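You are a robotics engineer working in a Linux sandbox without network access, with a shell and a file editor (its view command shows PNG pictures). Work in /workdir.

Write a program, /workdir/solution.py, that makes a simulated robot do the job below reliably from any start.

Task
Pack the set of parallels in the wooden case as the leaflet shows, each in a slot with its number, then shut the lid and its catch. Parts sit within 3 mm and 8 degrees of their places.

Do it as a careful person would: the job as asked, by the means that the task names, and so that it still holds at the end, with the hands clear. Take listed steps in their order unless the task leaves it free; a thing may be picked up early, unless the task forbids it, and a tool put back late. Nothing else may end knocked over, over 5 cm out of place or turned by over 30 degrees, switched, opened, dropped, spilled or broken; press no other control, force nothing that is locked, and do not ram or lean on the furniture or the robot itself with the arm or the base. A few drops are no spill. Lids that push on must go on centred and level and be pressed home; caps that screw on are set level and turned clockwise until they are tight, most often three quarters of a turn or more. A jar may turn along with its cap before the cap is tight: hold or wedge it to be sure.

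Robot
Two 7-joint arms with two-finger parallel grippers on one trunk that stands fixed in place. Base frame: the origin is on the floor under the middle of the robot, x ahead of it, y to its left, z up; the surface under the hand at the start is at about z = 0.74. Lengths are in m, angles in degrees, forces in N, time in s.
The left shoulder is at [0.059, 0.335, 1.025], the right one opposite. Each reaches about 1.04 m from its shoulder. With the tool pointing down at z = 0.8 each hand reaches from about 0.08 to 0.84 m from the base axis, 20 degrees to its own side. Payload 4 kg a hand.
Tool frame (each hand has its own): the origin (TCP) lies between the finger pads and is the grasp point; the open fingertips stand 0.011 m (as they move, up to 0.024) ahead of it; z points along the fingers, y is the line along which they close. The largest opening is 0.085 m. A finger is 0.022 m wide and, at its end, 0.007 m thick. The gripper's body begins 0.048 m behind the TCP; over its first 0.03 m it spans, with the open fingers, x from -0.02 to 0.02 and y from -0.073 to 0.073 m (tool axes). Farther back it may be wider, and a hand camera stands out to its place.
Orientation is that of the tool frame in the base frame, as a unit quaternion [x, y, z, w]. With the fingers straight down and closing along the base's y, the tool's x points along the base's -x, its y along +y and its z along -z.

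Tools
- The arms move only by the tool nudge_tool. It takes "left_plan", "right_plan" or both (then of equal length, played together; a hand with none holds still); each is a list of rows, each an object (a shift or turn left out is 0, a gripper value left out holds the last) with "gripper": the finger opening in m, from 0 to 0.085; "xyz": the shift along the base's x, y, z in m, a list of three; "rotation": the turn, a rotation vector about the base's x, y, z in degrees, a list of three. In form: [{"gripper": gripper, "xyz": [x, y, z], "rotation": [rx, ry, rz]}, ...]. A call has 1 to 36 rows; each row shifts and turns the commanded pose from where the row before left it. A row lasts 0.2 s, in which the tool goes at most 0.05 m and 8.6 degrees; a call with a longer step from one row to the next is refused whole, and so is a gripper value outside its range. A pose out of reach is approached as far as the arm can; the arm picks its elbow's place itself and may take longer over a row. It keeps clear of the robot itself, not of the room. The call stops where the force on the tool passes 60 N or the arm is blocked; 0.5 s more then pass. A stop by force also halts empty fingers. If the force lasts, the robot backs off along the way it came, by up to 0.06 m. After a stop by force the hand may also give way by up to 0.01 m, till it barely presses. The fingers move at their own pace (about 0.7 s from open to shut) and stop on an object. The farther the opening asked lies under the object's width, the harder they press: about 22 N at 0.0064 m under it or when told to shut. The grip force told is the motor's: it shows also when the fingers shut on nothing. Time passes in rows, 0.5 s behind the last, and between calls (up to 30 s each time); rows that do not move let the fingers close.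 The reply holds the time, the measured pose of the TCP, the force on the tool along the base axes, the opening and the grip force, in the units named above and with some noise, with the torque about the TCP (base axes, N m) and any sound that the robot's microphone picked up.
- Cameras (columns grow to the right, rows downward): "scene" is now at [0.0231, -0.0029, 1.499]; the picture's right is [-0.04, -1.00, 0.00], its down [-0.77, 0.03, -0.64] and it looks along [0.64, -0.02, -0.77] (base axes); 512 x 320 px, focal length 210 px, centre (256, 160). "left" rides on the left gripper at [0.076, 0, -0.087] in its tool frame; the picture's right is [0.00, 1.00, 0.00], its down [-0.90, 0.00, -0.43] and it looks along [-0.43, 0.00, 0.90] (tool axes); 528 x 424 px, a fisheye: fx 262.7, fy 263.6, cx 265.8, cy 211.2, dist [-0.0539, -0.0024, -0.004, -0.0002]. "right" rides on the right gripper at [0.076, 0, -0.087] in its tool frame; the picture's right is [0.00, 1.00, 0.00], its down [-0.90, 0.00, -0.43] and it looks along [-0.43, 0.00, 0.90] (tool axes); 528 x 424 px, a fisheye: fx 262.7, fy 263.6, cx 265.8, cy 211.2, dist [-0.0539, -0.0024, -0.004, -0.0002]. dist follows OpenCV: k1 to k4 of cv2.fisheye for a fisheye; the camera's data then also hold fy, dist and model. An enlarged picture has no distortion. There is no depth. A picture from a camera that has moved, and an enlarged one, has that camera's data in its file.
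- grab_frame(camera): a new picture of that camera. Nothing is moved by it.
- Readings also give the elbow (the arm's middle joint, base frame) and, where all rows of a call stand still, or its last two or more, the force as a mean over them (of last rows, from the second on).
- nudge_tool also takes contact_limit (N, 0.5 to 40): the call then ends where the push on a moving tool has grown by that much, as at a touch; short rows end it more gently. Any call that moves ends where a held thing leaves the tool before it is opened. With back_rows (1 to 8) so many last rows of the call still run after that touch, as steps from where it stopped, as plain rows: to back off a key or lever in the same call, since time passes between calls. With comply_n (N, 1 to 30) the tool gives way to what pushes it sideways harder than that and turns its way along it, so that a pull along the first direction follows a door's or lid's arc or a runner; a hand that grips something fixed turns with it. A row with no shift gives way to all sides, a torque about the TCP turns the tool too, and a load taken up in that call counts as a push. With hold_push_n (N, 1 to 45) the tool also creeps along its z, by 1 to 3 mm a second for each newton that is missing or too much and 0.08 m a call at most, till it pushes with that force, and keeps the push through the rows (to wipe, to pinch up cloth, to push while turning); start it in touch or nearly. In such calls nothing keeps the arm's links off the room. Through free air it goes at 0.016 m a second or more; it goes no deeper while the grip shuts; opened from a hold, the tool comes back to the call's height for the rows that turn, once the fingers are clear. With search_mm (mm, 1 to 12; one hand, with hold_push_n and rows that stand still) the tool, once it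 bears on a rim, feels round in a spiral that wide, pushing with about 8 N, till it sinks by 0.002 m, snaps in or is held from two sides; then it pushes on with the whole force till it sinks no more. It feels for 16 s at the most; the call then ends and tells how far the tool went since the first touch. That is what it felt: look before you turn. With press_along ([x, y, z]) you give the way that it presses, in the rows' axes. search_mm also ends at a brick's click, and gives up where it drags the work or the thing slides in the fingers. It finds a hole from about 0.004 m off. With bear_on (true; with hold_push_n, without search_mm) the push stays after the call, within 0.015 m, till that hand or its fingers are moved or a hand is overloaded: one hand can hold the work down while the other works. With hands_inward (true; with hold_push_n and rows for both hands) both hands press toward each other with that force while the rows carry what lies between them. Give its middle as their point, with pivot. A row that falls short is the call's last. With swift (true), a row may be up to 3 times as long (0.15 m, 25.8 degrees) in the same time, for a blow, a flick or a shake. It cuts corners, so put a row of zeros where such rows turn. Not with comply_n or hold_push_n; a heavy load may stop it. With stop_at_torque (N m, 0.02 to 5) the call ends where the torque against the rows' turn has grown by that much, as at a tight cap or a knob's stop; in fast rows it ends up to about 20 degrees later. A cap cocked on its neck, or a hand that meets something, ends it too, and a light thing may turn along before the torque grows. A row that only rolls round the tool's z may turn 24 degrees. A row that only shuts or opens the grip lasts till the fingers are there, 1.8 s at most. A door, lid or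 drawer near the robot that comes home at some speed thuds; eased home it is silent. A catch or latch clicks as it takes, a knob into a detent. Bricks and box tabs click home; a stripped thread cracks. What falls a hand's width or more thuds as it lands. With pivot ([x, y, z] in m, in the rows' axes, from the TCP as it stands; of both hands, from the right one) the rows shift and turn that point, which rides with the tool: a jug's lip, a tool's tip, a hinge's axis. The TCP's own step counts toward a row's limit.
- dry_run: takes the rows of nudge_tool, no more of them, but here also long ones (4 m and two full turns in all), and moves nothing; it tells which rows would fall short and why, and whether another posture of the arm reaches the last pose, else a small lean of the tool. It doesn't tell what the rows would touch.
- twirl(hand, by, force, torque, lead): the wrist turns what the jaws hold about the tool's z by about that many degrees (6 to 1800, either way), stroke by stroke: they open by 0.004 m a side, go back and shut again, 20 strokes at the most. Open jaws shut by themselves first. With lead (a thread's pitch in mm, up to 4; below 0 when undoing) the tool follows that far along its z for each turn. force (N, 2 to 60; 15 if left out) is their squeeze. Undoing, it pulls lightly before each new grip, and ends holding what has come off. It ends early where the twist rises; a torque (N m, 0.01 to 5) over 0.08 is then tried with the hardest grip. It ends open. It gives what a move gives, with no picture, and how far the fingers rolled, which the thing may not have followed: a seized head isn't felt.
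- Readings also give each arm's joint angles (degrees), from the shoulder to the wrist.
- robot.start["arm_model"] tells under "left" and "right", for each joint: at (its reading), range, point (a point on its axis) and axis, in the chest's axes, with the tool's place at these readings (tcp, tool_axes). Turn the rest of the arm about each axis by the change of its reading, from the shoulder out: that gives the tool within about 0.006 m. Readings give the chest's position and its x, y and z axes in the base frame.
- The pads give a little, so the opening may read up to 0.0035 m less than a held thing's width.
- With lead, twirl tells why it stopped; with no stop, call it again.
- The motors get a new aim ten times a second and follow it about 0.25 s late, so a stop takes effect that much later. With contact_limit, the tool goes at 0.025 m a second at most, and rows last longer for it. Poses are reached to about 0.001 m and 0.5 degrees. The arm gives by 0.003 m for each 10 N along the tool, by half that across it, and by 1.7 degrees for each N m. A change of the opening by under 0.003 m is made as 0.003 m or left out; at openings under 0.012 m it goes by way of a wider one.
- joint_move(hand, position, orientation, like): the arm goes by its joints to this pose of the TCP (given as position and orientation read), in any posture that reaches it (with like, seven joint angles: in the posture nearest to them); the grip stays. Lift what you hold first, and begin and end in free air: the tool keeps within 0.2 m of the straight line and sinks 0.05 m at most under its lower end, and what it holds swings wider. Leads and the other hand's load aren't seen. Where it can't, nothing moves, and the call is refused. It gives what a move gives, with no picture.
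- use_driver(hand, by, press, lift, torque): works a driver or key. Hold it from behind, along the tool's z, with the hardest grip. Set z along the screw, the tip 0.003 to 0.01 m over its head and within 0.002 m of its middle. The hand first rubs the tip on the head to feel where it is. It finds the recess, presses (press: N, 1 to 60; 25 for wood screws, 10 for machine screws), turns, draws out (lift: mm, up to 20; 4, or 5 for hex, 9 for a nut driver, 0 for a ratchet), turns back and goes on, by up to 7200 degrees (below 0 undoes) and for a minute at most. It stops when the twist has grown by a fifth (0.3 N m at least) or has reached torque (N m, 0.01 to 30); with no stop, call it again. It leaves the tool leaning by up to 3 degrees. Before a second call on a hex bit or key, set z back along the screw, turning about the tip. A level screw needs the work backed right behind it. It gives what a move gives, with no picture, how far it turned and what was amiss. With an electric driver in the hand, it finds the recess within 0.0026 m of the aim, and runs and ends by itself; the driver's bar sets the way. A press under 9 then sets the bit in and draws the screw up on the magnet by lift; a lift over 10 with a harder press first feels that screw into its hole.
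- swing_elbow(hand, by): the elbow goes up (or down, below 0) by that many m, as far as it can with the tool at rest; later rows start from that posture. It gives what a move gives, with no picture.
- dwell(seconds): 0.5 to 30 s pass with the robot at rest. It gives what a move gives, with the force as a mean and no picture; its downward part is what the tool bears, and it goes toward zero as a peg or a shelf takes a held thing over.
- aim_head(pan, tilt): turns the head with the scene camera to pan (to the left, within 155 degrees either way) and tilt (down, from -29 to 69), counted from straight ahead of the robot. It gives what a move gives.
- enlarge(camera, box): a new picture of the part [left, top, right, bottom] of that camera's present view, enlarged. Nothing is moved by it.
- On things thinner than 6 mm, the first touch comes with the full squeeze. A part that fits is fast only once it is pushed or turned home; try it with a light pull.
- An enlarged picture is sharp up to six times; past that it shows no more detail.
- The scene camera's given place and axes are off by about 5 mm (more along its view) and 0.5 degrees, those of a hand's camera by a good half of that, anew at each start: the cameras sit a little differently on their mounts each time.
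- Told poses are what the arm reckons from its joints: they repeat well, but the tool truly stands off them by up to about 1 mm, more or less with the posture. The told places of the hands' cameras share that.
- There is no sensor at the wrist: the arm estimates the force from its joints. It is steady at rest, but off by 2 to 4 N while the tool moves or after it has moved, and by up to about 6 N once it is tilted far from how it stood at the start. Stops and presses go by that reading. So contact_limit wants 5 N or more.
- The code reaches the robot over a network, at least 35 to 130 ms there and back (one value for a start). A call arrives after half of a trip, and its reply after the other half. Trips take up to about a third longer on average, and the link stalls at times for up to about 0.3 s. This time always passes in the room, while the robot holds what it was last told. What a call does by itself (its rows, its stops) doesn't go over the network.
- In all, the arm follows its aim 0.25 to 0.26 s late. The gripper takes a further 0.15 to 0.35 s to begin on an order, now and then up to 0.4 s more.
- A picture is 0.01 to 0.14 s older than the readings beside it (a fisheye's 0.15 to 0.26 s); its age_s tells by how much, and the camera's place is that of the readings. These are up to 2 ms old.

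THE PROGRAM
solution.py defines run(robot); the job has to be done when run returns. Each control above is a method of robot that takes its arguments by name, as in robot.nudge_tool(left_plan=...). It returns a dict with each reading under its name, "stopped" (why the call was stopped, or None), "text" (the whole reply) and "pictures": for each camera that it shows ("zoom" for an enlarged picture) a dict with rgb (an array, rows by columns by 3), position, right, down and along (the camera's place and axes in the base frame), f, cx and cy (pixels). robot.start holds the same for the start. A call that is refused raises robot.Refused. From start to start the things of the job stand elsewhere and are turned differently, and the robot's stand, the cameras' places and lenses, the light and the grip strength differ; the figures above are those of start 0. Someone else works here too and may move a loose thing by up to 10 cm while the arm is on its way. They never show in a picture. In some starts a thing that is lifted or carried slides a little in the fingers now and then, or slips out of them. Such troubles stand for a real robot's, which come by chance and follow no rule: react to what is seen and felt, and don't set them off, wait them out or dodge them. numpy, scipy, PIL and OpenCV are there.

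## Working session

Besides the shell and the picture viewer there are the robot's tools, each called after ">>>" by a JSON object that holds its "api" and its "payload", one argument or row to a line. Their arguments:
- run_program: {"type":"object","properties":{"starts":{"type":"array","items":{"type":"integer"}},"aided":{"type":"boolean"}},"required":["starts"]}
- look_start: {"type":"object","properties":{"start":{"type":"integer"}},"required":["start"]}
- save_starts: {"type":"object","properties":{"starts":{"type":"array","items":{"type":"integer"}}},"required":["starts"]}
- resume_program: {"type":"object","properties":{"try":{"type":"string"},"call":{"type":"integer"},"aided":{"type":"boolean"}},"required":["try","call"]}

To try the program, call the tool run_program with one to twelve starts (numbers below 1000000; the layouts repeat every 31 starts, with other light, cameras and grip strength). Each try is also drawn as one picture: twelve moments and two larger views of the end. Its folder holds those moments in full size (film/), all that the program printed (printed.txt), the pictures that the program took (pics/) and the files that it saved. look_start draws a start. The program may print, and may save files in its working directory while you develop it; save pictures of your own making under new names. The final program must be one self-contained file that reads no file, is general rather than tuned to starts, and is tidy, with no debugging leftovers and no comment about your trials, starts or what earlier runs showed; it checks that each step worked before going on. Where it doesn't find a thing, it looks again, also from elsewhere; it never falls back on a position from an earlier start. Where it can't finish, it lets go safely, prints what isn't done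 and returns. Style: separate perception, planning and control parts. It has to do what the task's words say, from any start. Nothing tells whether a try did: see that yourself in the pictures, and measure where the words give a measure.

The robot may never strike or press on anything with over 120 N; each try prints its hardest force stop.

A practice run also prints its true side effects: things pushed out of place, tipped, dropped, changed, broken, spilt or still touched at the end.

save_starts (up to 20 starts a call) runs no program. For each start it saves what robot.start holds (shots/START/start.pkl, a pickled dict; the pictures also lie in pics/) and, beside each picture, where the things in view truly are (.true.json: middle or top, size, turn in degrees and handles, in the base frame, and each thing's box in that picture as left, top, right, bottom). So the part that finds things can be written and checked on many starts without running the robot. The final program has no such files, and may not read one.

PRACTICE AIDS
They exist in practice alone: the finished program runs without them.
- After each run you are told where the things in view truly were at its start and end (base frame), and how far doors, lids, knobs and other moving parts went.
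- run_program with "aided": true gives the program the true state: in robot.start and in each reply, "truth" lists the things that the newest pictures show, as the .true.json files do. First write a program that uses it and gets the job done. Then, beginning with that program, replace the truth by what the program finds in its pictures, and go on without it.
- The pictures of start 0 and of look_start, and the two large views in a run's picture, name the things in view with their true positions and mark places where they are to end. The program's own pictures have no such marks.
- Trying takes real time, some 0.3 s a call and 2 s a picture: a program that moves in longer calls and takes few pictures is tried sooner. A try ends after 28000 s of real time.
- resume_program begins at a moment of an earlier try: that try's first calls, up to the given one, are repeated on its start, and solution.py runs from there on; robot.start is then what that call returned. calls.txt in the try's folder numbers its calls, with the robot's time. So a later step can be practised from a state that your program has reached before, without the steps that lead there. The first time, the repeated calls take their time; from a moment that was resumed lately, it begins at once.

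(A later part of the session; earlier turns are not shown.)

```bash
cd /workdir; cat > /tmp/a.py <<'E'
import pickle, json, cv2, numpy as np
np.set_printoptions(precision=3,suppress=True,linewidth=200)
names=set()
for i in list(range(34))+[62]:
    s=pickle.load(open(f'shots/{i}/start.pkl','rb'))
    c=s['pictures']['scene']
    t=json.load(open(f'shots/{i}/pics/000_scene.true.json'))
    for cam in ('scene','left','right'):
        for th in json.load(open(f'shots/{i}/pics/000_{cam}.true.json'))['things']: names.add(th['name'])
    case=[th for th in t['things'] if th['name']=='wooden case'][0]
    par=[th for th in t['things'] if th['name']=='steel parallel']
    print(i,c['position'],c['along'],c['f'],c['rgb'].shape,s.get('head pan, tilt'),case['centre'],case['yaw'],par[0]['centre'],len(par), s['pictures']['left']['f'], s['pictures']['left']['rgb'].shape, s['pictures']['left'].get('model'))
print(names)
ids=list(range(20,34))+[62,0]
ims=[cv2.imread(f'shots/{i}/pics/000_scene.png') for i in ids]
ims=[cv2.resize(i,(512,320),interpolation=cv2.INTER_CUBIC) for i in ims]
cv2.imwrite('pics/scenes.png',np.vstack([np.hstack(ims[i*4:i*4+4]) for i in range(4)]))
E
python3 /tmp/a.py
```

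```text
0 [ 0.023 -0.003  1.499] [ 0.64  -0.023 -0.768] 210.2 (320, 512, 3) [-2.1, 50.2] [0.636, 0.026, 0.754] -177.0 [0.536, 0.295, 0.76] 15 262.7 (424, 528, 3) fisheye
1 [-0.072  2.153  1.24 ] [ 0.333 -0.93  -0.154] 439.6 (320, 512, 3) None [0.679, -0.017, 0.754] 82.0 [0.536, 0.245, 0.76] 15 262.7 (424, 528, 3) fisheye
2 [-0.17   0.924  2.257] [ 0.445 -0.452 -0.773] 439.6 (320, 512, 3) None [0.676, 0.027, 0.754] 79.0 [0.486, 0.295, 0.76] 15 262.7 (424, 528, 3) fisheye
3 [-0.073  0.913  2.312] [ 0.382 -0.43  -0.818] 439.6 (320, 512, 3) None [0.68, 0.015, 0.754] 36.0 [0.486, 0.295, 0.76] 15 262.7 (424, 528, 3) fisheye
4 [0.44  0.828 1.454] [ 0.207 -0.742 -0.638] 376.8 (320, 512, 3) None [0.733, -0.041, 0.754] 87.0 [0.486, 0.245, 0.76] 15 262.7 (424, 528, 3) fisheye
5 [-0.07  -0.818  2.193] [ 0.392  0.53  -0.752] 439.6 (320, 512, 3) None [0.692, 0.086, 0.754] 178.0 [0.536, 0.345, 0.76] 15 262.7 (424, 528, 3) fisheye
6 [0.134 0.775 1.995] [ 0.338 -0.449 -0.827] 439.6 (320, 512, 3) None [0.669, -0.057, 0.754] -2.0 [0.486, 0.295, 0.76] 15 262.7 (424, 528, 3) fisheye
7 [0.006 0.696 1.972] [ 0.444 -0.418 -0.792] 439.6 (320, 512, 3) None [0.62, 0.006, 0.754] -12.0 [0.486, 0.295, 0.76] 15 262.7 (424, 528, 3) fisheye
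8 [ 0.314 -0.065  1.824] [ 0.267  0.034 -0.963] 425.8 (320, 512, 3) None [0.722, -0.113, 0.754] 150.0 [0.486, 0.195, 0.76] 15 262.7 (424, 528, 3) fisheye
9 [-0.107 -0.72   2.256] [ 0.42   0.446 -0.791] 439.6 (320, 512, 3) None [0.62, 0.036, 0.754] -172.0 [0.486, 0.295, 0.76] 15 262.7 (424, 528, 3) fisheye
10 [-0.003 -0.637  1.12 ] [ 0.67   0.677 -0.303] 426.7 (320, 512, 3) None [0.684, -0.003, 0.754] 165.0 [0.486, 0.295, 0.76] 15 262.7 (424, 528, 3) fisheye
11 [ 0.095 -0.676  1.129] [ 0.559  0.758 -0.337] 439.6 (320, 512, 3) None [0.616, 0.033, 0.754] 170.0 [0.486, 0.345, 0.76] 15 262.7 (424, 528, 3) fisheye
12 [-0.17   0.835  2.317] [ 0.427 -0.388 -0.817] 439.6 (320, 512, 3) None [0.597, -0.014, 0.754] -7.0 [0.486, 0.295, 0.76] 15 262.7 (424, 528, 3) fisheye
13 [-0.049 -0.999  2.133] [ 0.343  0.59  -0.731] 439.6 (320, 512, 3) None [0.664, 0.036, 0.754] 176.0 [0.486, 0.295, 0.76] 15 262.7 (424, 528, 3) fisheye
14 [-0.265  0.868  2.252] [ 0.484 -0.408 -0.774] 439.6 (320, 512, 3) None [0.636, -0.011, 0.754] 103.0 [0.486, 0.295, 0.76] 15 262.7 (424, 528, 3) fisheye
15 [-0.07   1.449  1.773] [ 0.411 -0.74  -0.532] 439.6 (320, 512, 3) None [0.609, 0.131, 0.754] 93.0 [0.486, 0.345, 0.76] 15 262.7 (424, 528, 3) fisheye
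16 [0.172 0.864 1.388] [ 0.482 -0.695 -0.534] 434.7 (320, 512, 3) None [0.629, -0.021, 0.754] -25.0 [0.486, 0.295, 0.76] 15 262.7 (424, 528, 3) fisheye
17 [0.161 0.825 1.434] [ 0.501 -0.646 -0.576] 419.9 (320, 512, 3) None [0.704, 0.065, 0.754] 28.0 [0.486, 0.345, 0.76] 15 262.7 (424, 528, 3) fisheye
18 [-0.244 -0.739  2.261] [ 0.479  0.424 -0.769] 439.6 (320, 512, 3) None [0.638, -0.013, 0.754] 179.0 [0.486, 0.245, 0.76] 15 262.7 (424, 528, 3) fisheye
19 [0.193 0.628 1.584] [ 0.508 -0.489 -0.709] 438.5 (320, 512, 3) None [0.774, -0.021, 0.754] 102.0 [0.486, 0.245, 0.76] 15 262.7 (424, 528, 3) fisheye
20 [-0.233 -0.843  2.091] [ 0.482  0.511 -0.712] 439.6 (320, 512, 3) None [0.68, 0.027, 0.754] 178.0 [0.486, 0.245, 0.76] 15 262.7 (424, 528, 3) fisheye
21 [0.191 0.42  2.131] [ 0.323 -0.226 -0.919] 439.6 (320, 512, 3) None [0.578, 0.048, 0.754] 175.0 [0.486, 0.295, 0.76] 15 262.7 (424, 528, 3) fisheye
22 [0.398 0.879 1.503] [ 0.238 -0.712 -0.66 ] 389.5 (320, 512, 3) None [0.694, -0.005, 0.754] 87.0 [0.486, 0.295, 0.76] 15 262.7 (424, 528, 3) fisheye
23 [-0.148 -0.76   2.262] [ 0.439  0.454 -0.775] 439.6 (320, 512, 3) None [0.602, -0.006, 0.754] 27.0 [0.486, 0.295, 0.76] 15 262.7 (424, 528, 3) fisheye
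24 [0.155 0.678 1.985] [ 0.385 -0.446 -0.808] 439.6 (320, 512, 3) None [0.692, -0.035, 0.754] -22.0 [0.536, 0.245, 0.76] 15 262.7 (424, 528, 3) fisheye
25 [-0.385  1.152  1.837] [ 0.572 -0.591 -0.569] 439.6 (320, 512, 3) None [0.778, -0.002, 0.754] 127.0 [0.486, 0.295, 0.76] 15 262.7 (424, 528, 3) fisheye
26 [-0.315  0.896  2.192] [ 0.462 -0.481 -0.745] 439.6 (320, 512, 3) None [0.495, -0.036, 0.754] 89.0 [0.386, 0.195, 0.76] 15 262.7 (424, 528, 3) fisheye
27 [-0.06  -0.705  2.226] [ 0.377  0.493 -0.784] 439.6 (320, 512, 3) None [0.653, 0.096, 0.754] 160.0 [0.486, 0.345, 0.76] 15 262.7 (424, 528, 3) fisheye
28 [-0.064  0.872  2.276] [ 0.389 -0.484 -0.784] 439.6 (320, 512, 3) None [0.577, -0.047, 0.754] -8.0 [0.486, 0.195, 0.76] 15 262.7 (424, 528, 3) fisheye
29 [-0.602  1.537  2.164] [ 0.542 -0.624 -0.563] 439.6 (320, 512, 3) None [0.667, -0.006, 0.754] 126.0 [0.486, 0.295, 0.76] 15 262.7 (424, 528, 3) fisheye
30 [0.044 0.955 2.236] [ 0.36  -0.518 -0.776] 439.6 (320, 512, 3) None [0.663, -0.046, 0.754] 81.0 [0.536, 0.245, 0.76] 15 262.7 (424, 528, 3) fisheye
31 [-0.126 -1.379  2.282] [ 0.378  0.652 -0.657] 439.6 (320, 512, 3) None [0.636, 0.026, 0.754] -177.0 [0.536, 0.295, 0.76] 15 262.7 (424, 528, 3) fisheye
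32 [-0.016 -0.757  2.336] [ 0.363  0.444 -0.819] 439.6 (320, 512, 3) None [0.679, -0.017, 0.754] 82.0 [0.536, 0.245, 0.76] 15 262.7 (424, 528, 3) fisheye
33 [0.435 0.937 1.41 ] [ 0.213 -0.784 -0.583] 381.5 (320, 512, 3) None [0.676, 0.027, 0.754] 79.0 [0.486, 0.295, 0.76] 15 262.7 (424, 528, 3) fisheye
62 [-0.089 -0.882  1.167] [ 0.633  0.731 -0.253] 439.6 (320, 512, 3) None [0.636, 0.026, 0.754] -177.0 [0.536, 0.295, 0.76] 15 262.7 (424, 528, 3) fisheye
{'steel parallel', 'wooden case'}
```

View /workdir/pics/scenes.png

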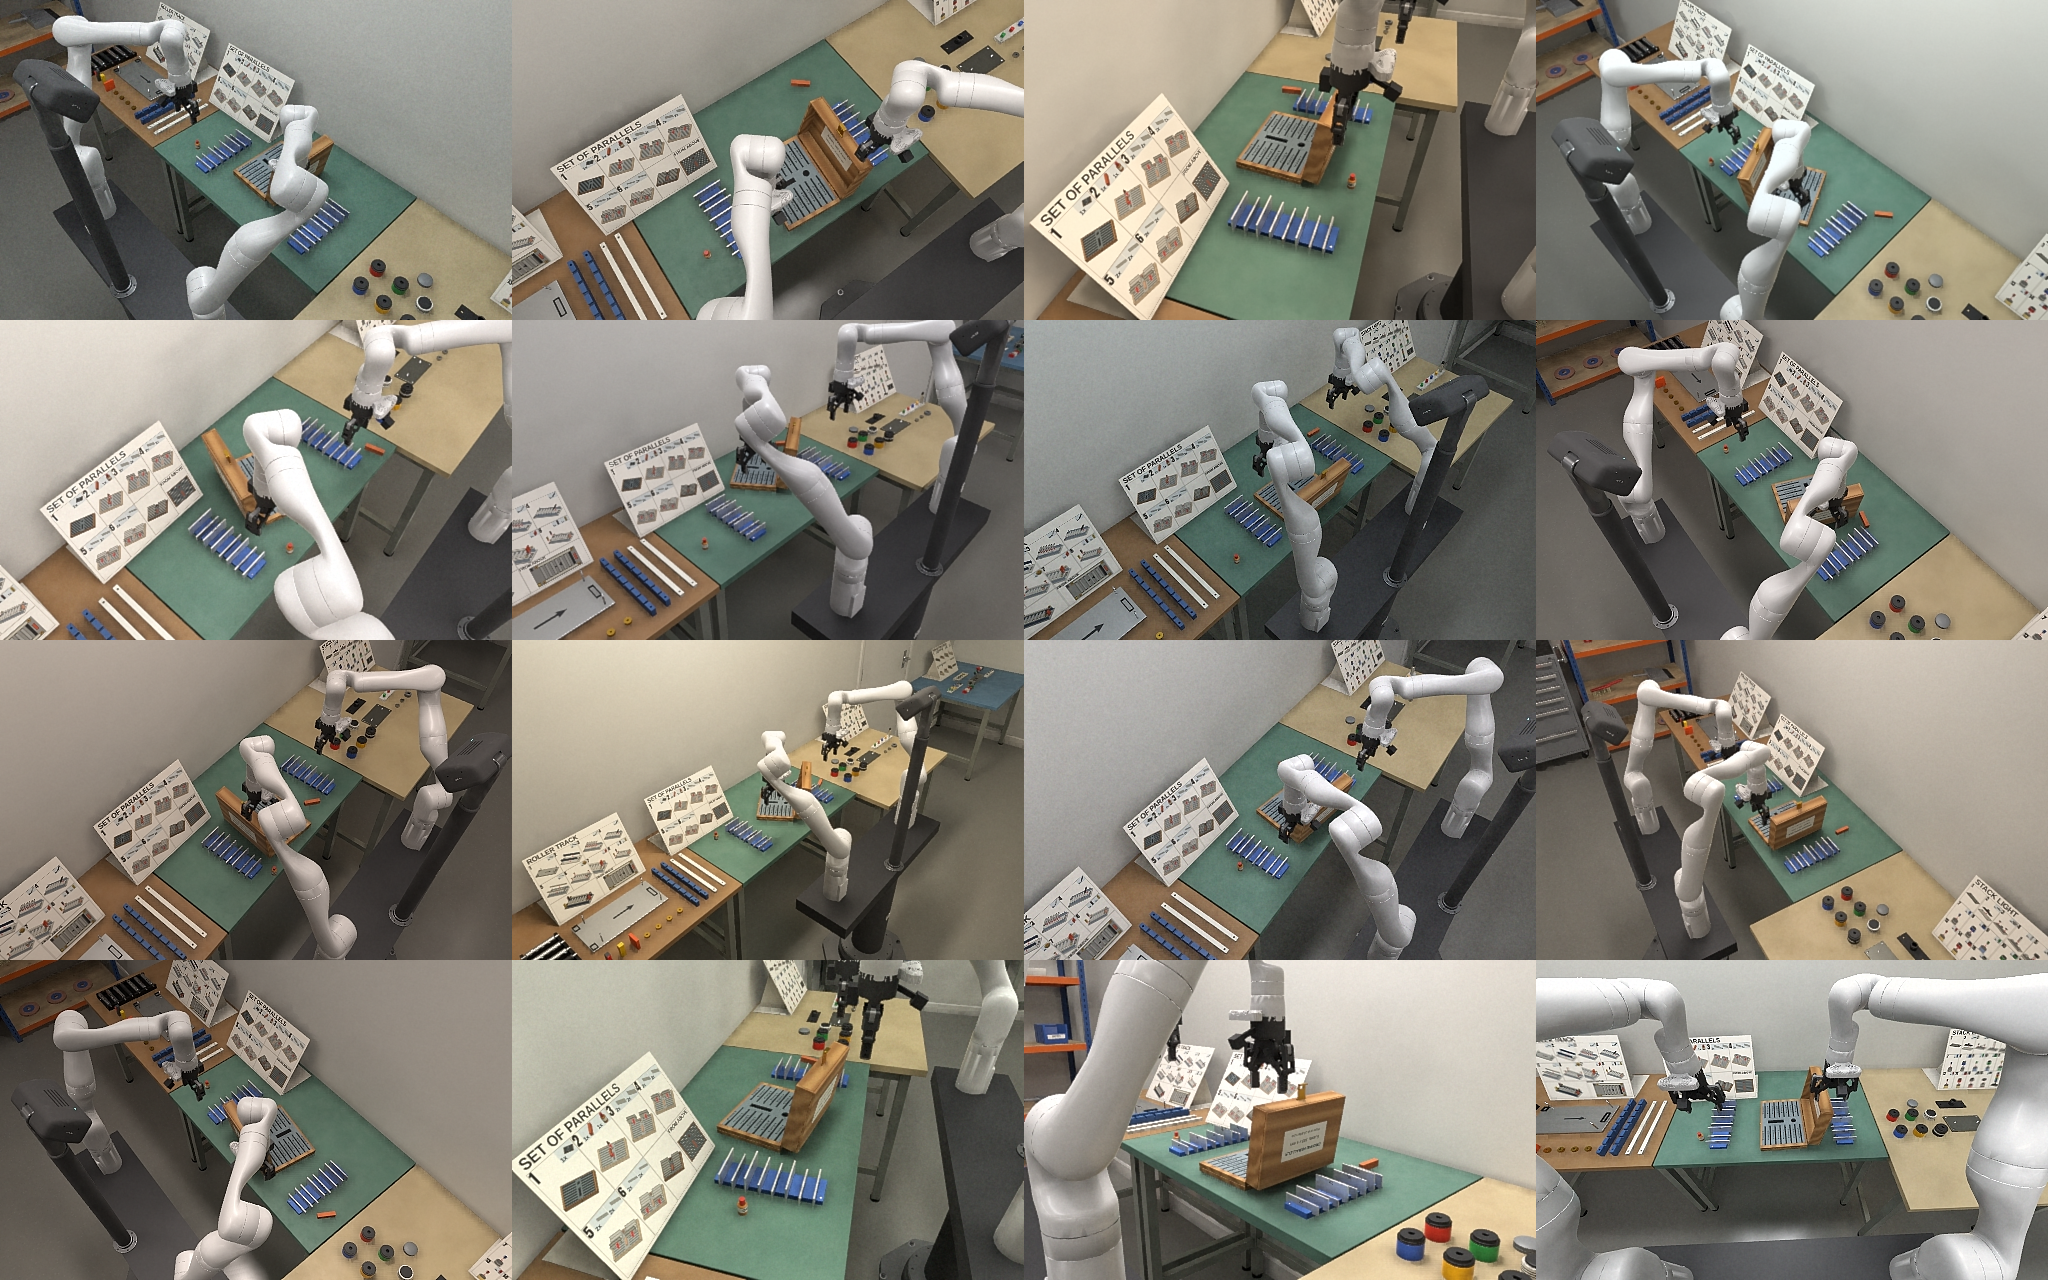

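```bash
cd /workdir; cat > solution.py <<'E'
import numpy as np, cv2, pickle
from scipy.spatial.transform import Rotation as R
def save(name,p):
    cv2.imwrite(name+'.png',p['rgb'][:,:,::-1]); pickle.dump(p,open(name+'.pkl','wb'))
def down(yaw,pitch=0):
    return R.from_euler('z',yaw,degrees=True)*R.from_euler('y',-pitch,degrees=True)*R.from_quat([0,1,0,0])
class A:
    def __init__(s,robot): s.r=robot; s.last=robot.start
    def go(s,h,p,rot):
        p0=np.array(s.last[h+'_position']); r0=R.from_quat(s.last[h+'_orientation'])
        d=np.array(p)-p0; rv=np.degrees((rot*r0.inv()).as_rotvec())
        n=int(max(1,np.ceil(np.linalg.norm(d)/0.04),np.ceil(np.linalg.norm(rv)/8)))
        rows=[{'xyz':list(d/n),'rotation':list(rv/n)}]*n
        s.last=s.r.nudge_tool(**{h+'_plan':rows})
        print(s.last['text'], list(s.last['pictures']))
def run(robot):
    a=A(robot)
    z=robot.enlarge(camera='scene',box=[0,90,210,310]); print(z['text']); print(z['pictures'].keys()); save('leaf_scene',z['pictures']['zoom'])
    print({k:v for k,v in z['pictures']['zoom'].items() if k!='rgb'})
    a.go('left',[0.5,0.3,1.1],down(0))
    a.go('left',[0.66,0.35,1.0],down(0,35))
    g=robot.grab_frame(camera='left'); print(g['text']); save('leaf_hand',g['pictures']['left'])
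    for i,b in enumerate([[100,50,430,315],[120,80,280,208],[260,80,420,208],[120,190,280,318],[260,190,420,318]]):
        z=robot.enlarge(camera='left',box=b); save(f'leaf_z{i}',z['pictures']['zoom'])
        print({k:(v if k!='rgb' else v.shape) for k,v in z['pictures']['zoom'].items()})
    a.go('left',[0.5,0.3,1.1],down(0))
    a.go('right',[0.5,-0.3,1.1],down(0))
    a.go('left',[0.72,0.0,1.05],down(0,-25))
    g=robot.grab_frame(camera='left'); save('case_hand',g['pictures']['left'])
    for i,b in enumerate([[130,100,400,317],[160,130,270,218],[260,130,370,218]]):
        z=robot.enlarge(camera='left',box=b); save(f'case_z{i}',z['pictures']['zoom'])
E
```

```text
(no output)
```

>>> {"api": "run_program", "payload": {
  "starts": [22],
  "aided": true
}}

```text
start 22: the program ran to its end; ended at 9 s after 16 calls; force stops 0; side effects: none; picture: runs/003_start22/film.png
truly, at the start (base frame, m): wooden case middle [0.694, -0.005, 0.754], turned 87.0 degrees; steel parallel middle [0.486, 0.295, 0.76], turned -90.0 degrees; steel parallel middle [0.518, 0.295, 0.756], turned -90.0 degrees; steel parallel middle [0.55, 0.295, 0.766], turned -90.0 degrees; steel parallel middle [0.582, 0.295, 0.758], turned -90.0 degrees; steel parallel middle [0.614, 0.295, 0.764], turned -90.0 degrees; steel parallel middle [0.646, 0.295, 0.77], turned -90.0 degrees; steel parallel middle [0.678, 0.295, 0.762], turned -90.0 degrees; steel parallel middle [0.71, 0.295, 0.768], turned -90.0 degrees; steel parallel middle [0.486, -0.245, 0.758], turned -90.0 degrees; steel parallel middle [0.518, -0.245, 0.762], turned -90.0 degrees; steel parallel middle [0.55, -0.245, 0.756], turned -90.0 degrees; steel parallel middle [0.582, -0.245, 0.768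], turned -90.0 degrees; steel parallel middle [0.614, -0.245, 0.76], turned -90.0 degrees; steel parallel middle [0.646, -0.245, 0.766], turned -90.0 degrees; steel parallel middle [0.678, -0.245, 0.77], turned -90.0 degrees
truly, at the end (base frame, m): wooden case middle [0.694, -0.005, 0.754], turned 87.0 degrees; steel parallel middle [0.486, 0.295, 0.76], turned -90.0 degrees; steel parallel middle [0.518, 0.295, 0.756], turned -90.0 degrees; steel parallel middle [0.55, 0.295, 0.766], turned -90.0 degrees; steel parallel middle [0.582, 0.295, 0.758], turned -90.0 degrees; steel parallel middle [0.614, 0.295, 0.764], turned -90.0 degrees; steel parallel middle [0.646, 0.295, 0.77], turned -90.0 degrees; steel parallel middle [0.678, 0.295, 0.762], turned -90.0 degrees; steel parallel middle [0.71, 0.295, 0.768], turned -90.0 degrees; steel parallel middle [0.486, -0.245, 0.758], turned -90.0 degrees; steel parallel middle [0.518, -0.245, 0.762], turned -90.0 degrees; steel parallel middle [0.55, -0.245, 0.756], turned -90.0 degrees; steel parallel middle [0.582, -0.245, 0.768], turned -90.0 degrees; steel parallel middle [0.614, -0.245, 0.76], turned -90.0 degrees; steel parallel middle [0.646, -0.245, 0.766], turned -90.0 degrees; steel parallel middle [0.678, -0.245, 0.77], turned -90.0 degrees
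004, 0.3001, 1.0996]
left_orientation: [-0.002, 1.0, -0.002, 0.003]
left_wrist_force: [1.9, -1.5, -0.3]
left_torque: [0.14, 0.24, -0.13]
left_grip_width: 0.0852
left_finger_force: 0.1
left_joint angles: [-29.4, 25.2, -53.7, 74.6, 20.0, 89.4, 158.3]
left_elbow: [0.208, 0.4229, 1.408]
right_position: [0.4239, -0.1798, 1.0723]
right_orientation: [0.001, 1.0, 0.002, 0.001]
right_wrist_force: [0.3, -0.1, 0.0]
right_torque: [-0.17, 0.01, 0.03]
right_grip_width: 0.0852
right_finger_force: 0.1
right_joint angles: [-13.6, 16.9, -48.0, 87.6, 12.6, 81.0, 144.8]
right_elbow: [0.173, -0.3649, 1.429]
left joints allow a turn about the tool's z of: [50.0, -360.0]
chest position: [0.0, 0.0001, 1.0249]
chest axes: [[1.0, 0.0, 0.0], [0.0, 1.0, 0.0001], [0.0, -0.0001, 1.0]] []
time_s: 6.7
left_position: [0.5003, 0.3006, 1.0993]
left_orientation: [-0.002, 1.0, -0.001, 0.002]
left_wrist_force: [1.5, -1.0, -0.1]
left_torque: [0.12, 0.2, -0.14]
left_grip_width: 0.0852
left_finger_force: 0.0
left_joint angles: [-29.2, 25.3, -53.6, 74.4, 20.1, 89.7, 158.2]
left_elbow: [0.209, 0.423, 1.407]
right_position: [0.4998, -0.3008, 1.1001]
right_orientation: [0.0, 1.0, 0.002, 0.001]
right_wrist_force: [-0.4, 1.3, -0.8]
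right_torque: [-0.2, 0.0, 0.1]
right_grip_width: 0.0852
right_finger_force: 0.0
right_joint angles: [-24.8, 22.9, -44.4, 74.5, 15.5, 88.7, 162.4]
right_elbow: [0.202, -0.4029, 1.414]
right joints allow a turn about the tool's z of: [360.0, -50.0]
chest position: [0.0, 0.0002, 1.0249]
chest axes: [[1.0, 0.0, 0.0], [0.0, 1.0, 0.0], [0.0, 0.0, 1.0]] []
time_s: 8.9
left_position: [0.6013, 0.1626, 1.0765]
left_orientation: [-0.001, 0.995, 0.0, -0.102]
left_wrist_force: [0.8, 0.2, -0.6]
left_torque: [-0.03, 0.1, -0.02]
left_grip_width: 0.0852
left_finger_force: 0.0
left_joint angles: [9.8, 52.6, -31.3, 22.7, 20.7, 118.1, 156.1]
left_elbow: [0.3883, 0.2801, 1.2831]
left hand out of reach, approached as far as the arm can: row 5 (row 5: joint 6 at its end (1 is at the shoulder); short by 0.015 m and 1.0 degrees)
right_position: [0.4998, -0.3003, 1.1001]
right_orientation: [0.0, 1.0, -0.001, 0.001]
right_wrist_force: [-0.6, 0.1, -1.0]
right_torque: [0.03, 0.02, 0.18]
right_grip_width: 0.0852
right_finger_force: 0.1
right_joint angles: [-24.4, 22.8, -44.3, 74.5, 15.8, 88.7, 162.1]
right_elbow: [0.2019, -0.4019, 1.4141]
left joints allow a turn about the tool's z of: [20.0, -340.0]
chest position: [0.0, 0.0002, 1.0249]
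chest axes: [[1.0, 0.0, 0.0], [0.0, 1.0, 0.0], [0.0, 0.0, 1.0]] []
```

```bash
cd /workdir; ls -R runs/003_start22; head -c 5000 runs/003_start22/printed.txt; cat runs/003_start22/calls.txt
```

```text
runs/003_start22:
calls.txt
case_hand.pkl
case_hand.png
case_z0.pkl
case_z0.png
case_z1.pkl
case_z1.png
case_z2.pkl
case_z2.png
film
film.png
leaf_hand.pkl
leaf_hand.png
leaf_scene.pkl
leaf_scene.png
leaf_z0.pkl
leaf_z0.png
leaf_z1.pkl
leaf_z1.png
leaf_z2.pkl
leaf_z2.png
leaf_z3.pkl
leaf_z3.png
leaf_z4.pkl
leaf_z4.png
pics
printed.txt
solution.py

runs/003_start22/film:
00_0s.png
01_0s.png
02_0s.png
03_5s.png
04_5s.png
05_5s.png
06_5s.png
07_5s.png
08_5s.png
09_9s.png
10_9s.png
11_9s.png

runs/003_start22/pics:
000_left.json
000_left.png
000_right.json
000_right.png
000_scene.json
000_scene.png
001_zoom.json
001_zoom.png
004_left.json
004_left.png
005_zoom.json
005_zoom.png
006_zoom.json
006_zoom.png
007_zoom.json
007_zoom.png
008_zoom.json
008_zoom.png
009_zoom.json
009_zoom.png
014_left.json
014_left.png
015_zoom.json
015_zoom.png
016_zoom.json
016_zoom.png
017_zoom.json
017_zoom.png
1.45 times; it has an f, cx and cy of its own
dict_keys(['zoom'])
{'position': array([0.3982, 0.8792, 1.5027]), 'right': array([-0.9486, -0.3166,  0.    ]), 'down': array([-0.209 ,  0.6264, -0.751 ]), 'along': array([ 0.2377, -0.7123, -0.6603]), 'f': 566.6, 'cx': 372.4, 'cy': 101.8, 'age_s': 0.136}
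time_s: 1.4
left_position: [0.5005, 0.3001, 1.0999]
left_orientation: [-0.001, 1.0, -0.001, 0.001]
left_wrist_force: [0.4, -1.2, -0.6]
left_torque: [0.11, 0.11, -0.07]
left_grip_width: 0.0852
left_finger_force: 0.0
left_joint angles: [-14.5, 19.8, -27.2, 74.7, 8.8, 87.5, 168.2]
left_elbow: [0.1939, 0.3711, 1.422]
right_position: [0.4238, -0.1797, 1.0724]
right_orientation: [0.001, 1.0, 0.002, 0.001]
right_wrist_force: [-0.1, -0.2, 0.4]
right_torque: [-0.03, 0.04, 0.06]
right_grip_width: 0.0852
right_finger_force: 0.0
right_joint angles: [-13.6, 16.9, -48.0, 87.6, 12.6, 81.0, 144.7]
right_elbow: [0.173, -0.3649, 1.429]
left joints allow a turn about the tool's z of: [10.0, -360.0]
chest position: [0.0, 0.0002, 1.0249]
chest axes: [[1.0, 0.0, 0.0], [0.0, 1.0, 0.0], [0.0, 0.0, 1.0]] []
time_s: 3.0
left_position: [0.6597, 0.3492, 1.0008]
left_orientation: [0.002, 0.954, 0.003, 0.299]
left_wrist_force: [-1.5, -0.7, 0.1]
left_torque: [0.1, -0.16, -0.04]
left_grip_width: 0.0852
left_finger_force: 0.0
left_joint angles: [-33.4, 28.4, -45.1, 98.3, 43.4, 31.1, 146.4]
left_elbow: [0.22, 0.4439, 1.3972]
right_position: [0.4237, -0.1798, 1.0724]
right_orientation: [0.001, 1.0, 0.001, 0.001]
right_wrist_force: [0.1, -0.3, 0.3]
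right_torque: [-0.15, 0.04, 0.04]
right_grip_width: 0.0852
right_finger_force: 0.1
right_joint angles: [-13.6, 16.9, -48.0, 87.6, 12.6, 81.0, 144.8]
right_elbow: [0.173, -0.3649, 1.429]
left joints allow a turn about the tool's z of: [50.0, -360.0]
chest position: [-0.0001, 0.0001, 1.0249]
chest axes: [[1.0, 0.0, 0.0001], [0.0, 1.0, 0.0001], [-0.0001, -0.0001, 1.0]] []
taken
{'position': array([0.5489, 0.3508, 1.0276]), 'right': array([0.0015, 1.    , 0.0048]), 'down': array([ 0.4955, -0.0048,  0.8687]), 'along': array([ 0.8687,  0.0011, -0.4954]), 'f': 278.9, 'cx': 265.9, 'cy': 321.2, 'age_s': 0.182, 'rgb': (528, 528, 3)}
{'position': array([0.5489, 0.3504, 1.0282]), 'right': array([0.002 , 1.    , 0.0048]), 'down': array([ 0.4944, -0.0051,  0.8692]), 'along': array([ 8.693e-01,  7.000e-04, -4.944e-01]), 'f': 673.1, 'cx': 487.4, 'cy': 486.5, 'age_s': 0.205, 'rgb': (528, 528, 3)}
{'position': array([0.5489, 0.3504, 1.0281]), 'right': array([0.0019, 1.    , 0.005 ]), 'down': array([ 0.4943, -0.0052,  0.8693]), 'along': array([ 8.693e-01,  8.000e-04, -4.943e-01]), 'f': 653.5, 'cx': 15.9, 'cy': 484.9, 'age_s': 0.182, 'rgb': (528, 528, 3)}
{'position': array([0.5489, 0.3504, 1.0281]), 'right': array([0.0018, 1.    , 0.0051]), 'down': array([ 0.4942, -0.0053,  0.8694]), 'along': array([ 0.8694,  0.001 , -0.4942]), 'f': 706.0, 'cx': 487.0, 'cy': 118.7, 'age_s': 0.205, 'rgb': (528, 528, 3)}
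{'position': array([0.5489, 0.3504, 1.0281]), 'right': array([0.0018, 1.    , 0.0052]), 'down': array([ 0.4941, -0.0054,  0.8694]), 'along': array([ 0.8694,  0.001 , -0.4941]), 'f': 687.3, 'cx': 16.1, 'cy': 119.4, 'age_s': 0.205, 'rgb': (528, 528, 3)}
time_s: 5.4
left_position: [0.5004, 0.3001, 1.0996]
left_orientation: [-0.002, 1.0, -0.002, 0.003]
left_wrist_force: [1.9, -1.5, -0.3]
left_torque: [0.14, 0.24, -0.13]
left_grip_width: 0.0852
left_finger_force: 0.1
left_joint angles: [-29.4, 25.2, -53.7, 74.6, 20.0, 89.4, 158.3]
left_elbow: [0.208, 0.4229, 1.408]
right_position: [0.4239, -0.1798, 1.0723]
right_orientation: [0.001, 1.0, 0.002, 0.001]
right_wrist_force: [0.3, -0.1, 0.0]
right_torque: [-0.17, 0.01, 0.03]
right_grip_width: 0.0852
right_finger_force: 0.1
right_joint angles: [-13.6, 16.9, -48.0, 87.6, 12.6, 81.0, 144.8]
right_elbow: [0.173, -0.3649, 1.429]
left joints allow a turn about the tool's z of: [50.0, -360.0]
chest position: [0.0, 0.0001, 1.0249]
chest axes: [[1.0, 0.0, 0.0], [0.0, 1.0, 0.0001], [0.0, -0.0001, 1.0]] []
time_s: 6.7
left_position: [0.5003, 0.3006, 1.0993]
left_orientation: [-0.002, 1.0, -0.001, 0.002]
left_wrist_force: [1.5, -1.0, -0.1]
left_torque: [0.12, 0.2, -0.14]
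left_grip_width: 0.0852
left_finger_force: 0.0
left_joint angles: [-29.2, 25.3, -53.6, 74.4, 20.1, 89.7, 158.2]
left_elbow: [0.209, 0.423, 1.407]
right_position: [0.4998, -0.3008, 1.1001]
right_orientation: [0.0, 1.0, 0.002, 0.001]
right_wrist_force: [-0.4, 1.3, -0.8]
right_torque: [-0.2, 0.0, 0.1]
right_grip_width: 0.0852
right_finger_force: 0.0
right_joint angles: [-24.8, 22.9, -44.4, 74.5, 15.5, 88.7, 162.4]
right_elbow: [0.202, -0.4029, 1.414]
right joints allow a turn about the tool's z of: [360.0, -50.0]
chest position: [0.0, 0.0002, 1.0249]
chest axes: [[1.0, 0.0, 0.0], [0.0, 1.0, 0.0], [0.0, 0.0, 1.0]] []
time_s: 8.9
left_position: [0.6013, 0.1626, 1.0765]
left_orientation: [-0.001, 0.995, 0.0, -0.102]
left_wrist_force: [0.8, 0.2, -0.6]
left_torque: [-0.03, 0.1, -0.02]
left_grip_width: 0.0852
left_finger_force: 0.0
left_j1 0.1 s enlarge
2 1.4 s nudge_tool
3 3.0 s nudge_tool
4 3.1 s grab_frame
5 3.2 s enlarge
6 3.3 s enlarge
7 3.4 s enlarge
8 3.5 s enlarge
9 3.6 s enlarge
10 5.4 s nudge_tool
11 6.7 s nudge_tool
12 8.9 s nudge_tool
13 9.0 s grab_frame
14 9.1 s enlarge
15 9.2 s enlarge
16 9.3 s enlarge
```

View /workdir/runs/003_start22/leaf_z0.png

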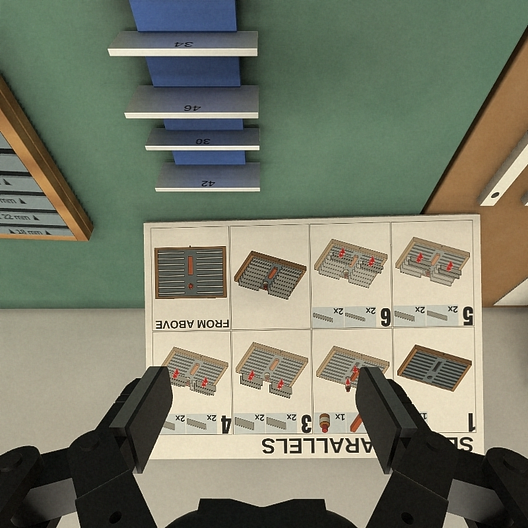

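```bash
cd /workdir/runs/003_start22; python3 -c "
import cv2,numpy as np
i=[cv2.resize(cv2.imread(f'leaf_z{k}.png'),None,fx=1.5,fy=1.5,interpolation=cv2.INTER_CUBIC) for k in range(1,5)]
cv2.imwrite('/workdir/pics/a.png',np.vstack([np.hstack(i[:2]),np.hstack(i[2:])]))
i=[cv2.imread(f'case_z{k}.png') for k in range(3)]
cv2.imwrite('/workdir/pics/b.png',np.hstack(i))
"
```

```text
(no output)
```

View /workdir/pics/a.png

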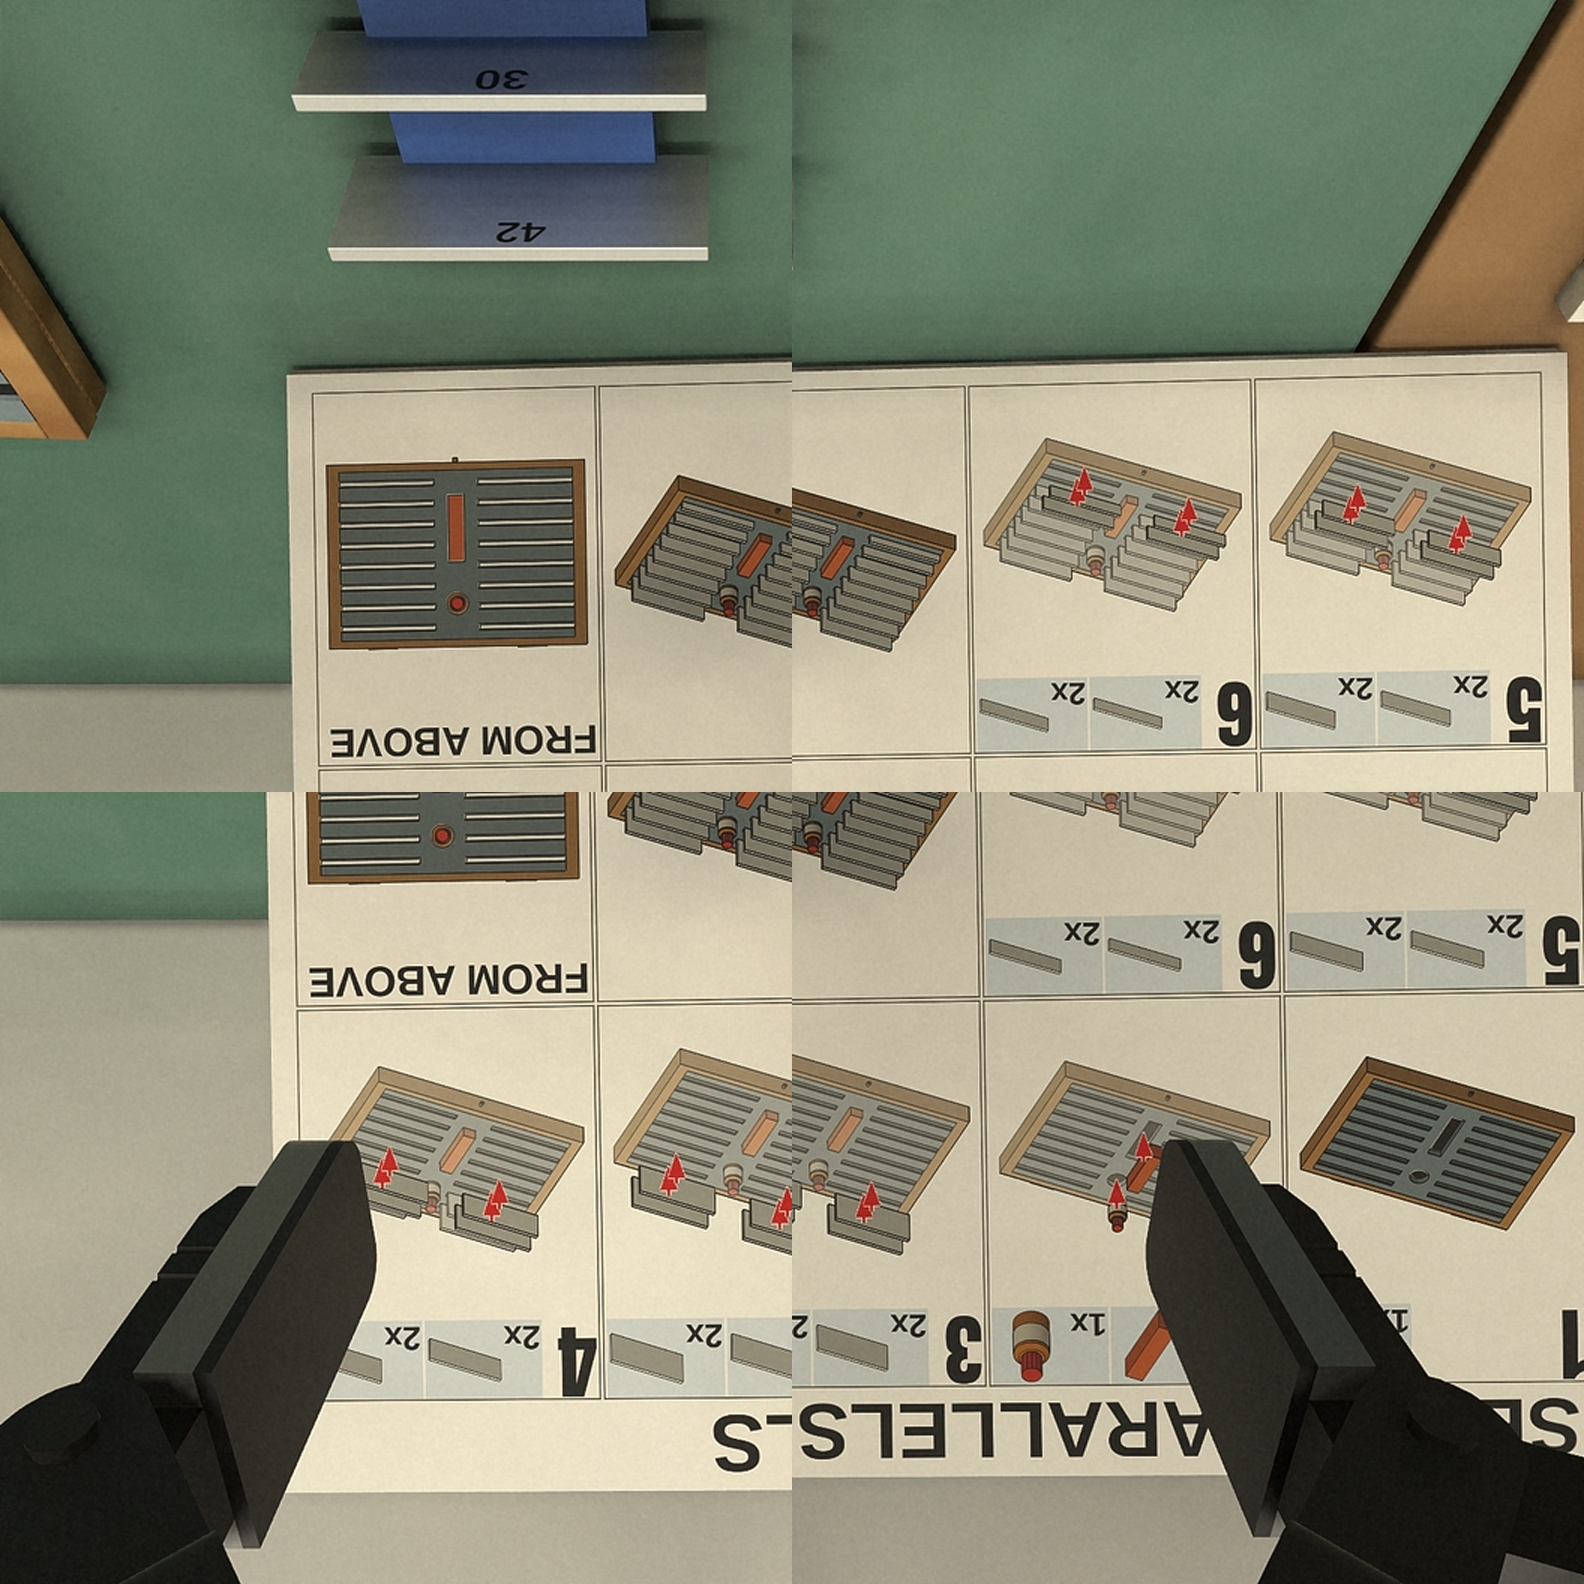

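View /workdir/runs/003_start22/film.png

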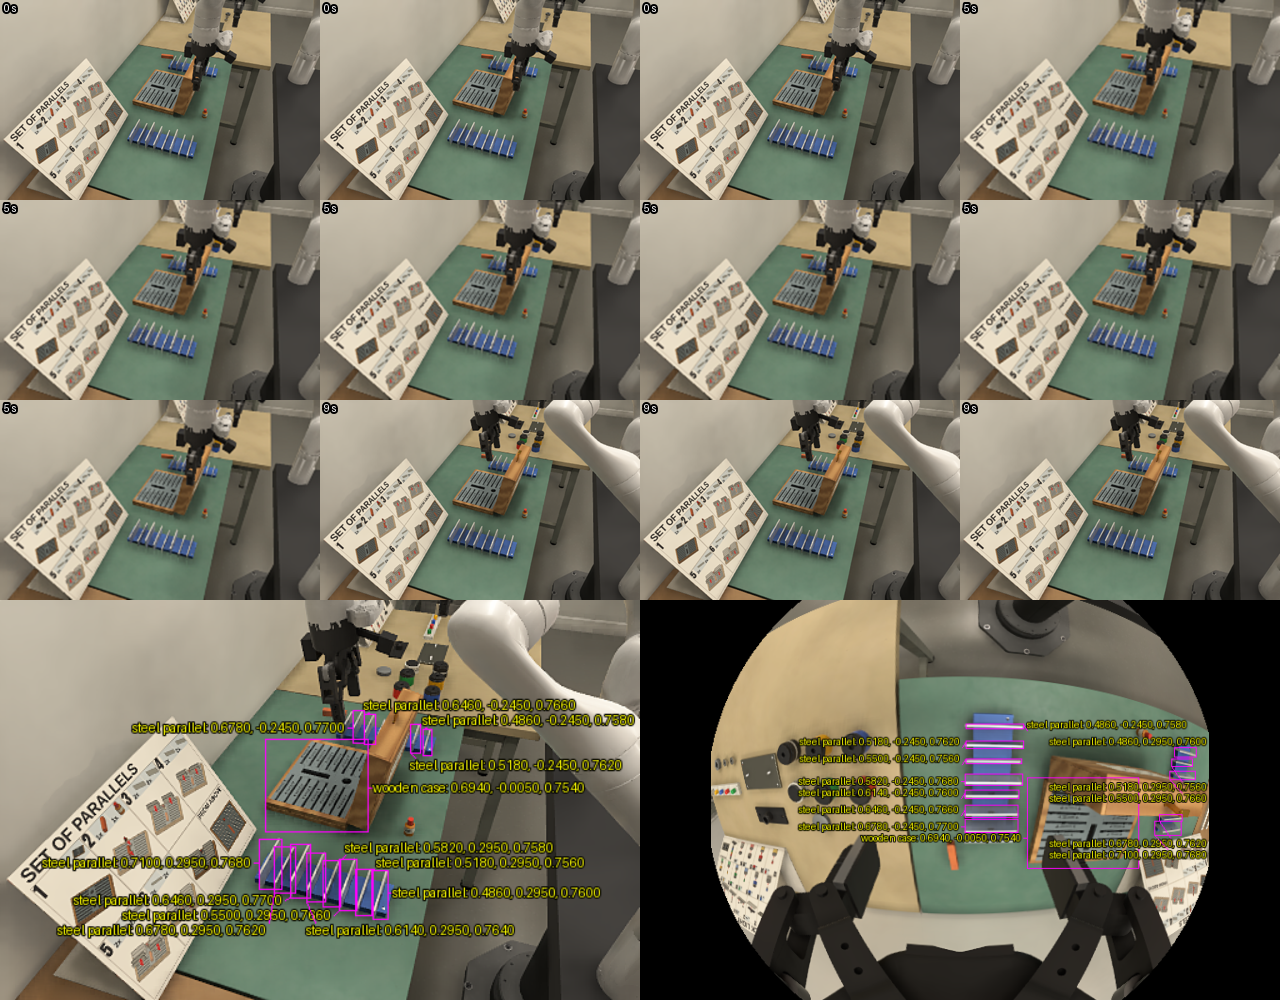

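View /workdir/pics/b.png

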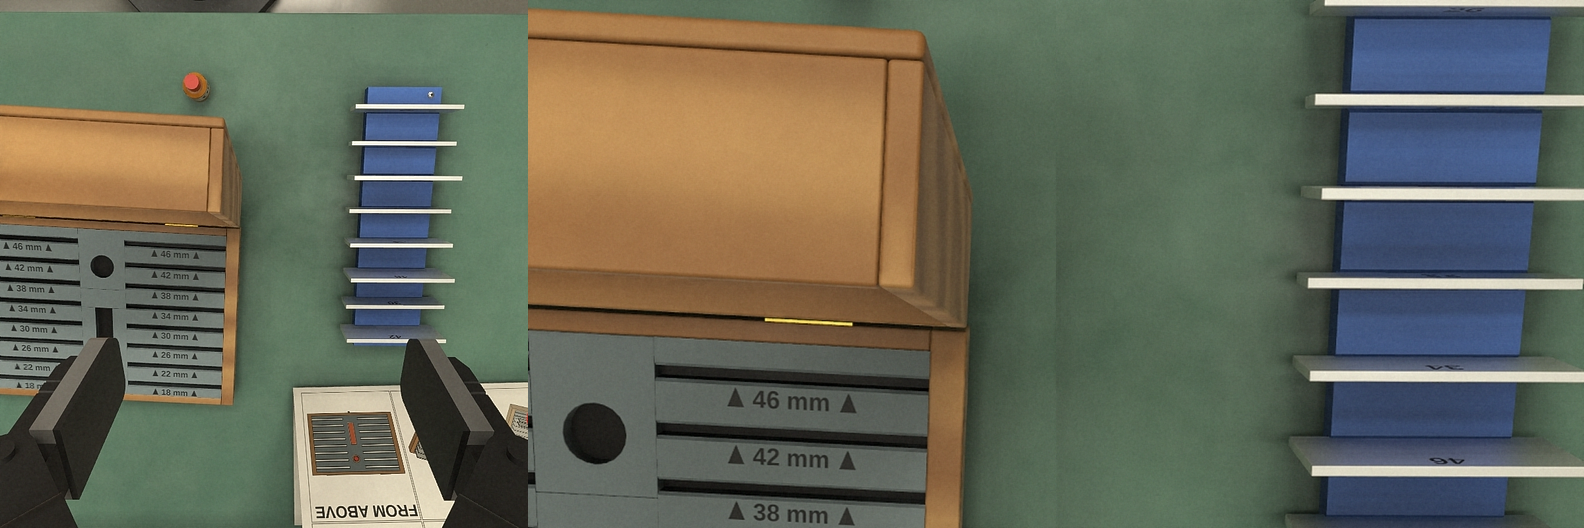

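```bash
cd /workdir; python3 -c "
import cv2,numpy as np
ids=[1,2,3,4,5,6,7,8]
rows=[]
for j in range(0,8,2):
    rows.append(np.hstack([cv2.imread(f'shots/{i}/pics/000_{c}.png') for i in ids[j:j+2] for c in ('right','left')]))
cv2.imwrite('/workdir/pics/a.png',np.vstack(rows))
"
```

```text
(no output)
```

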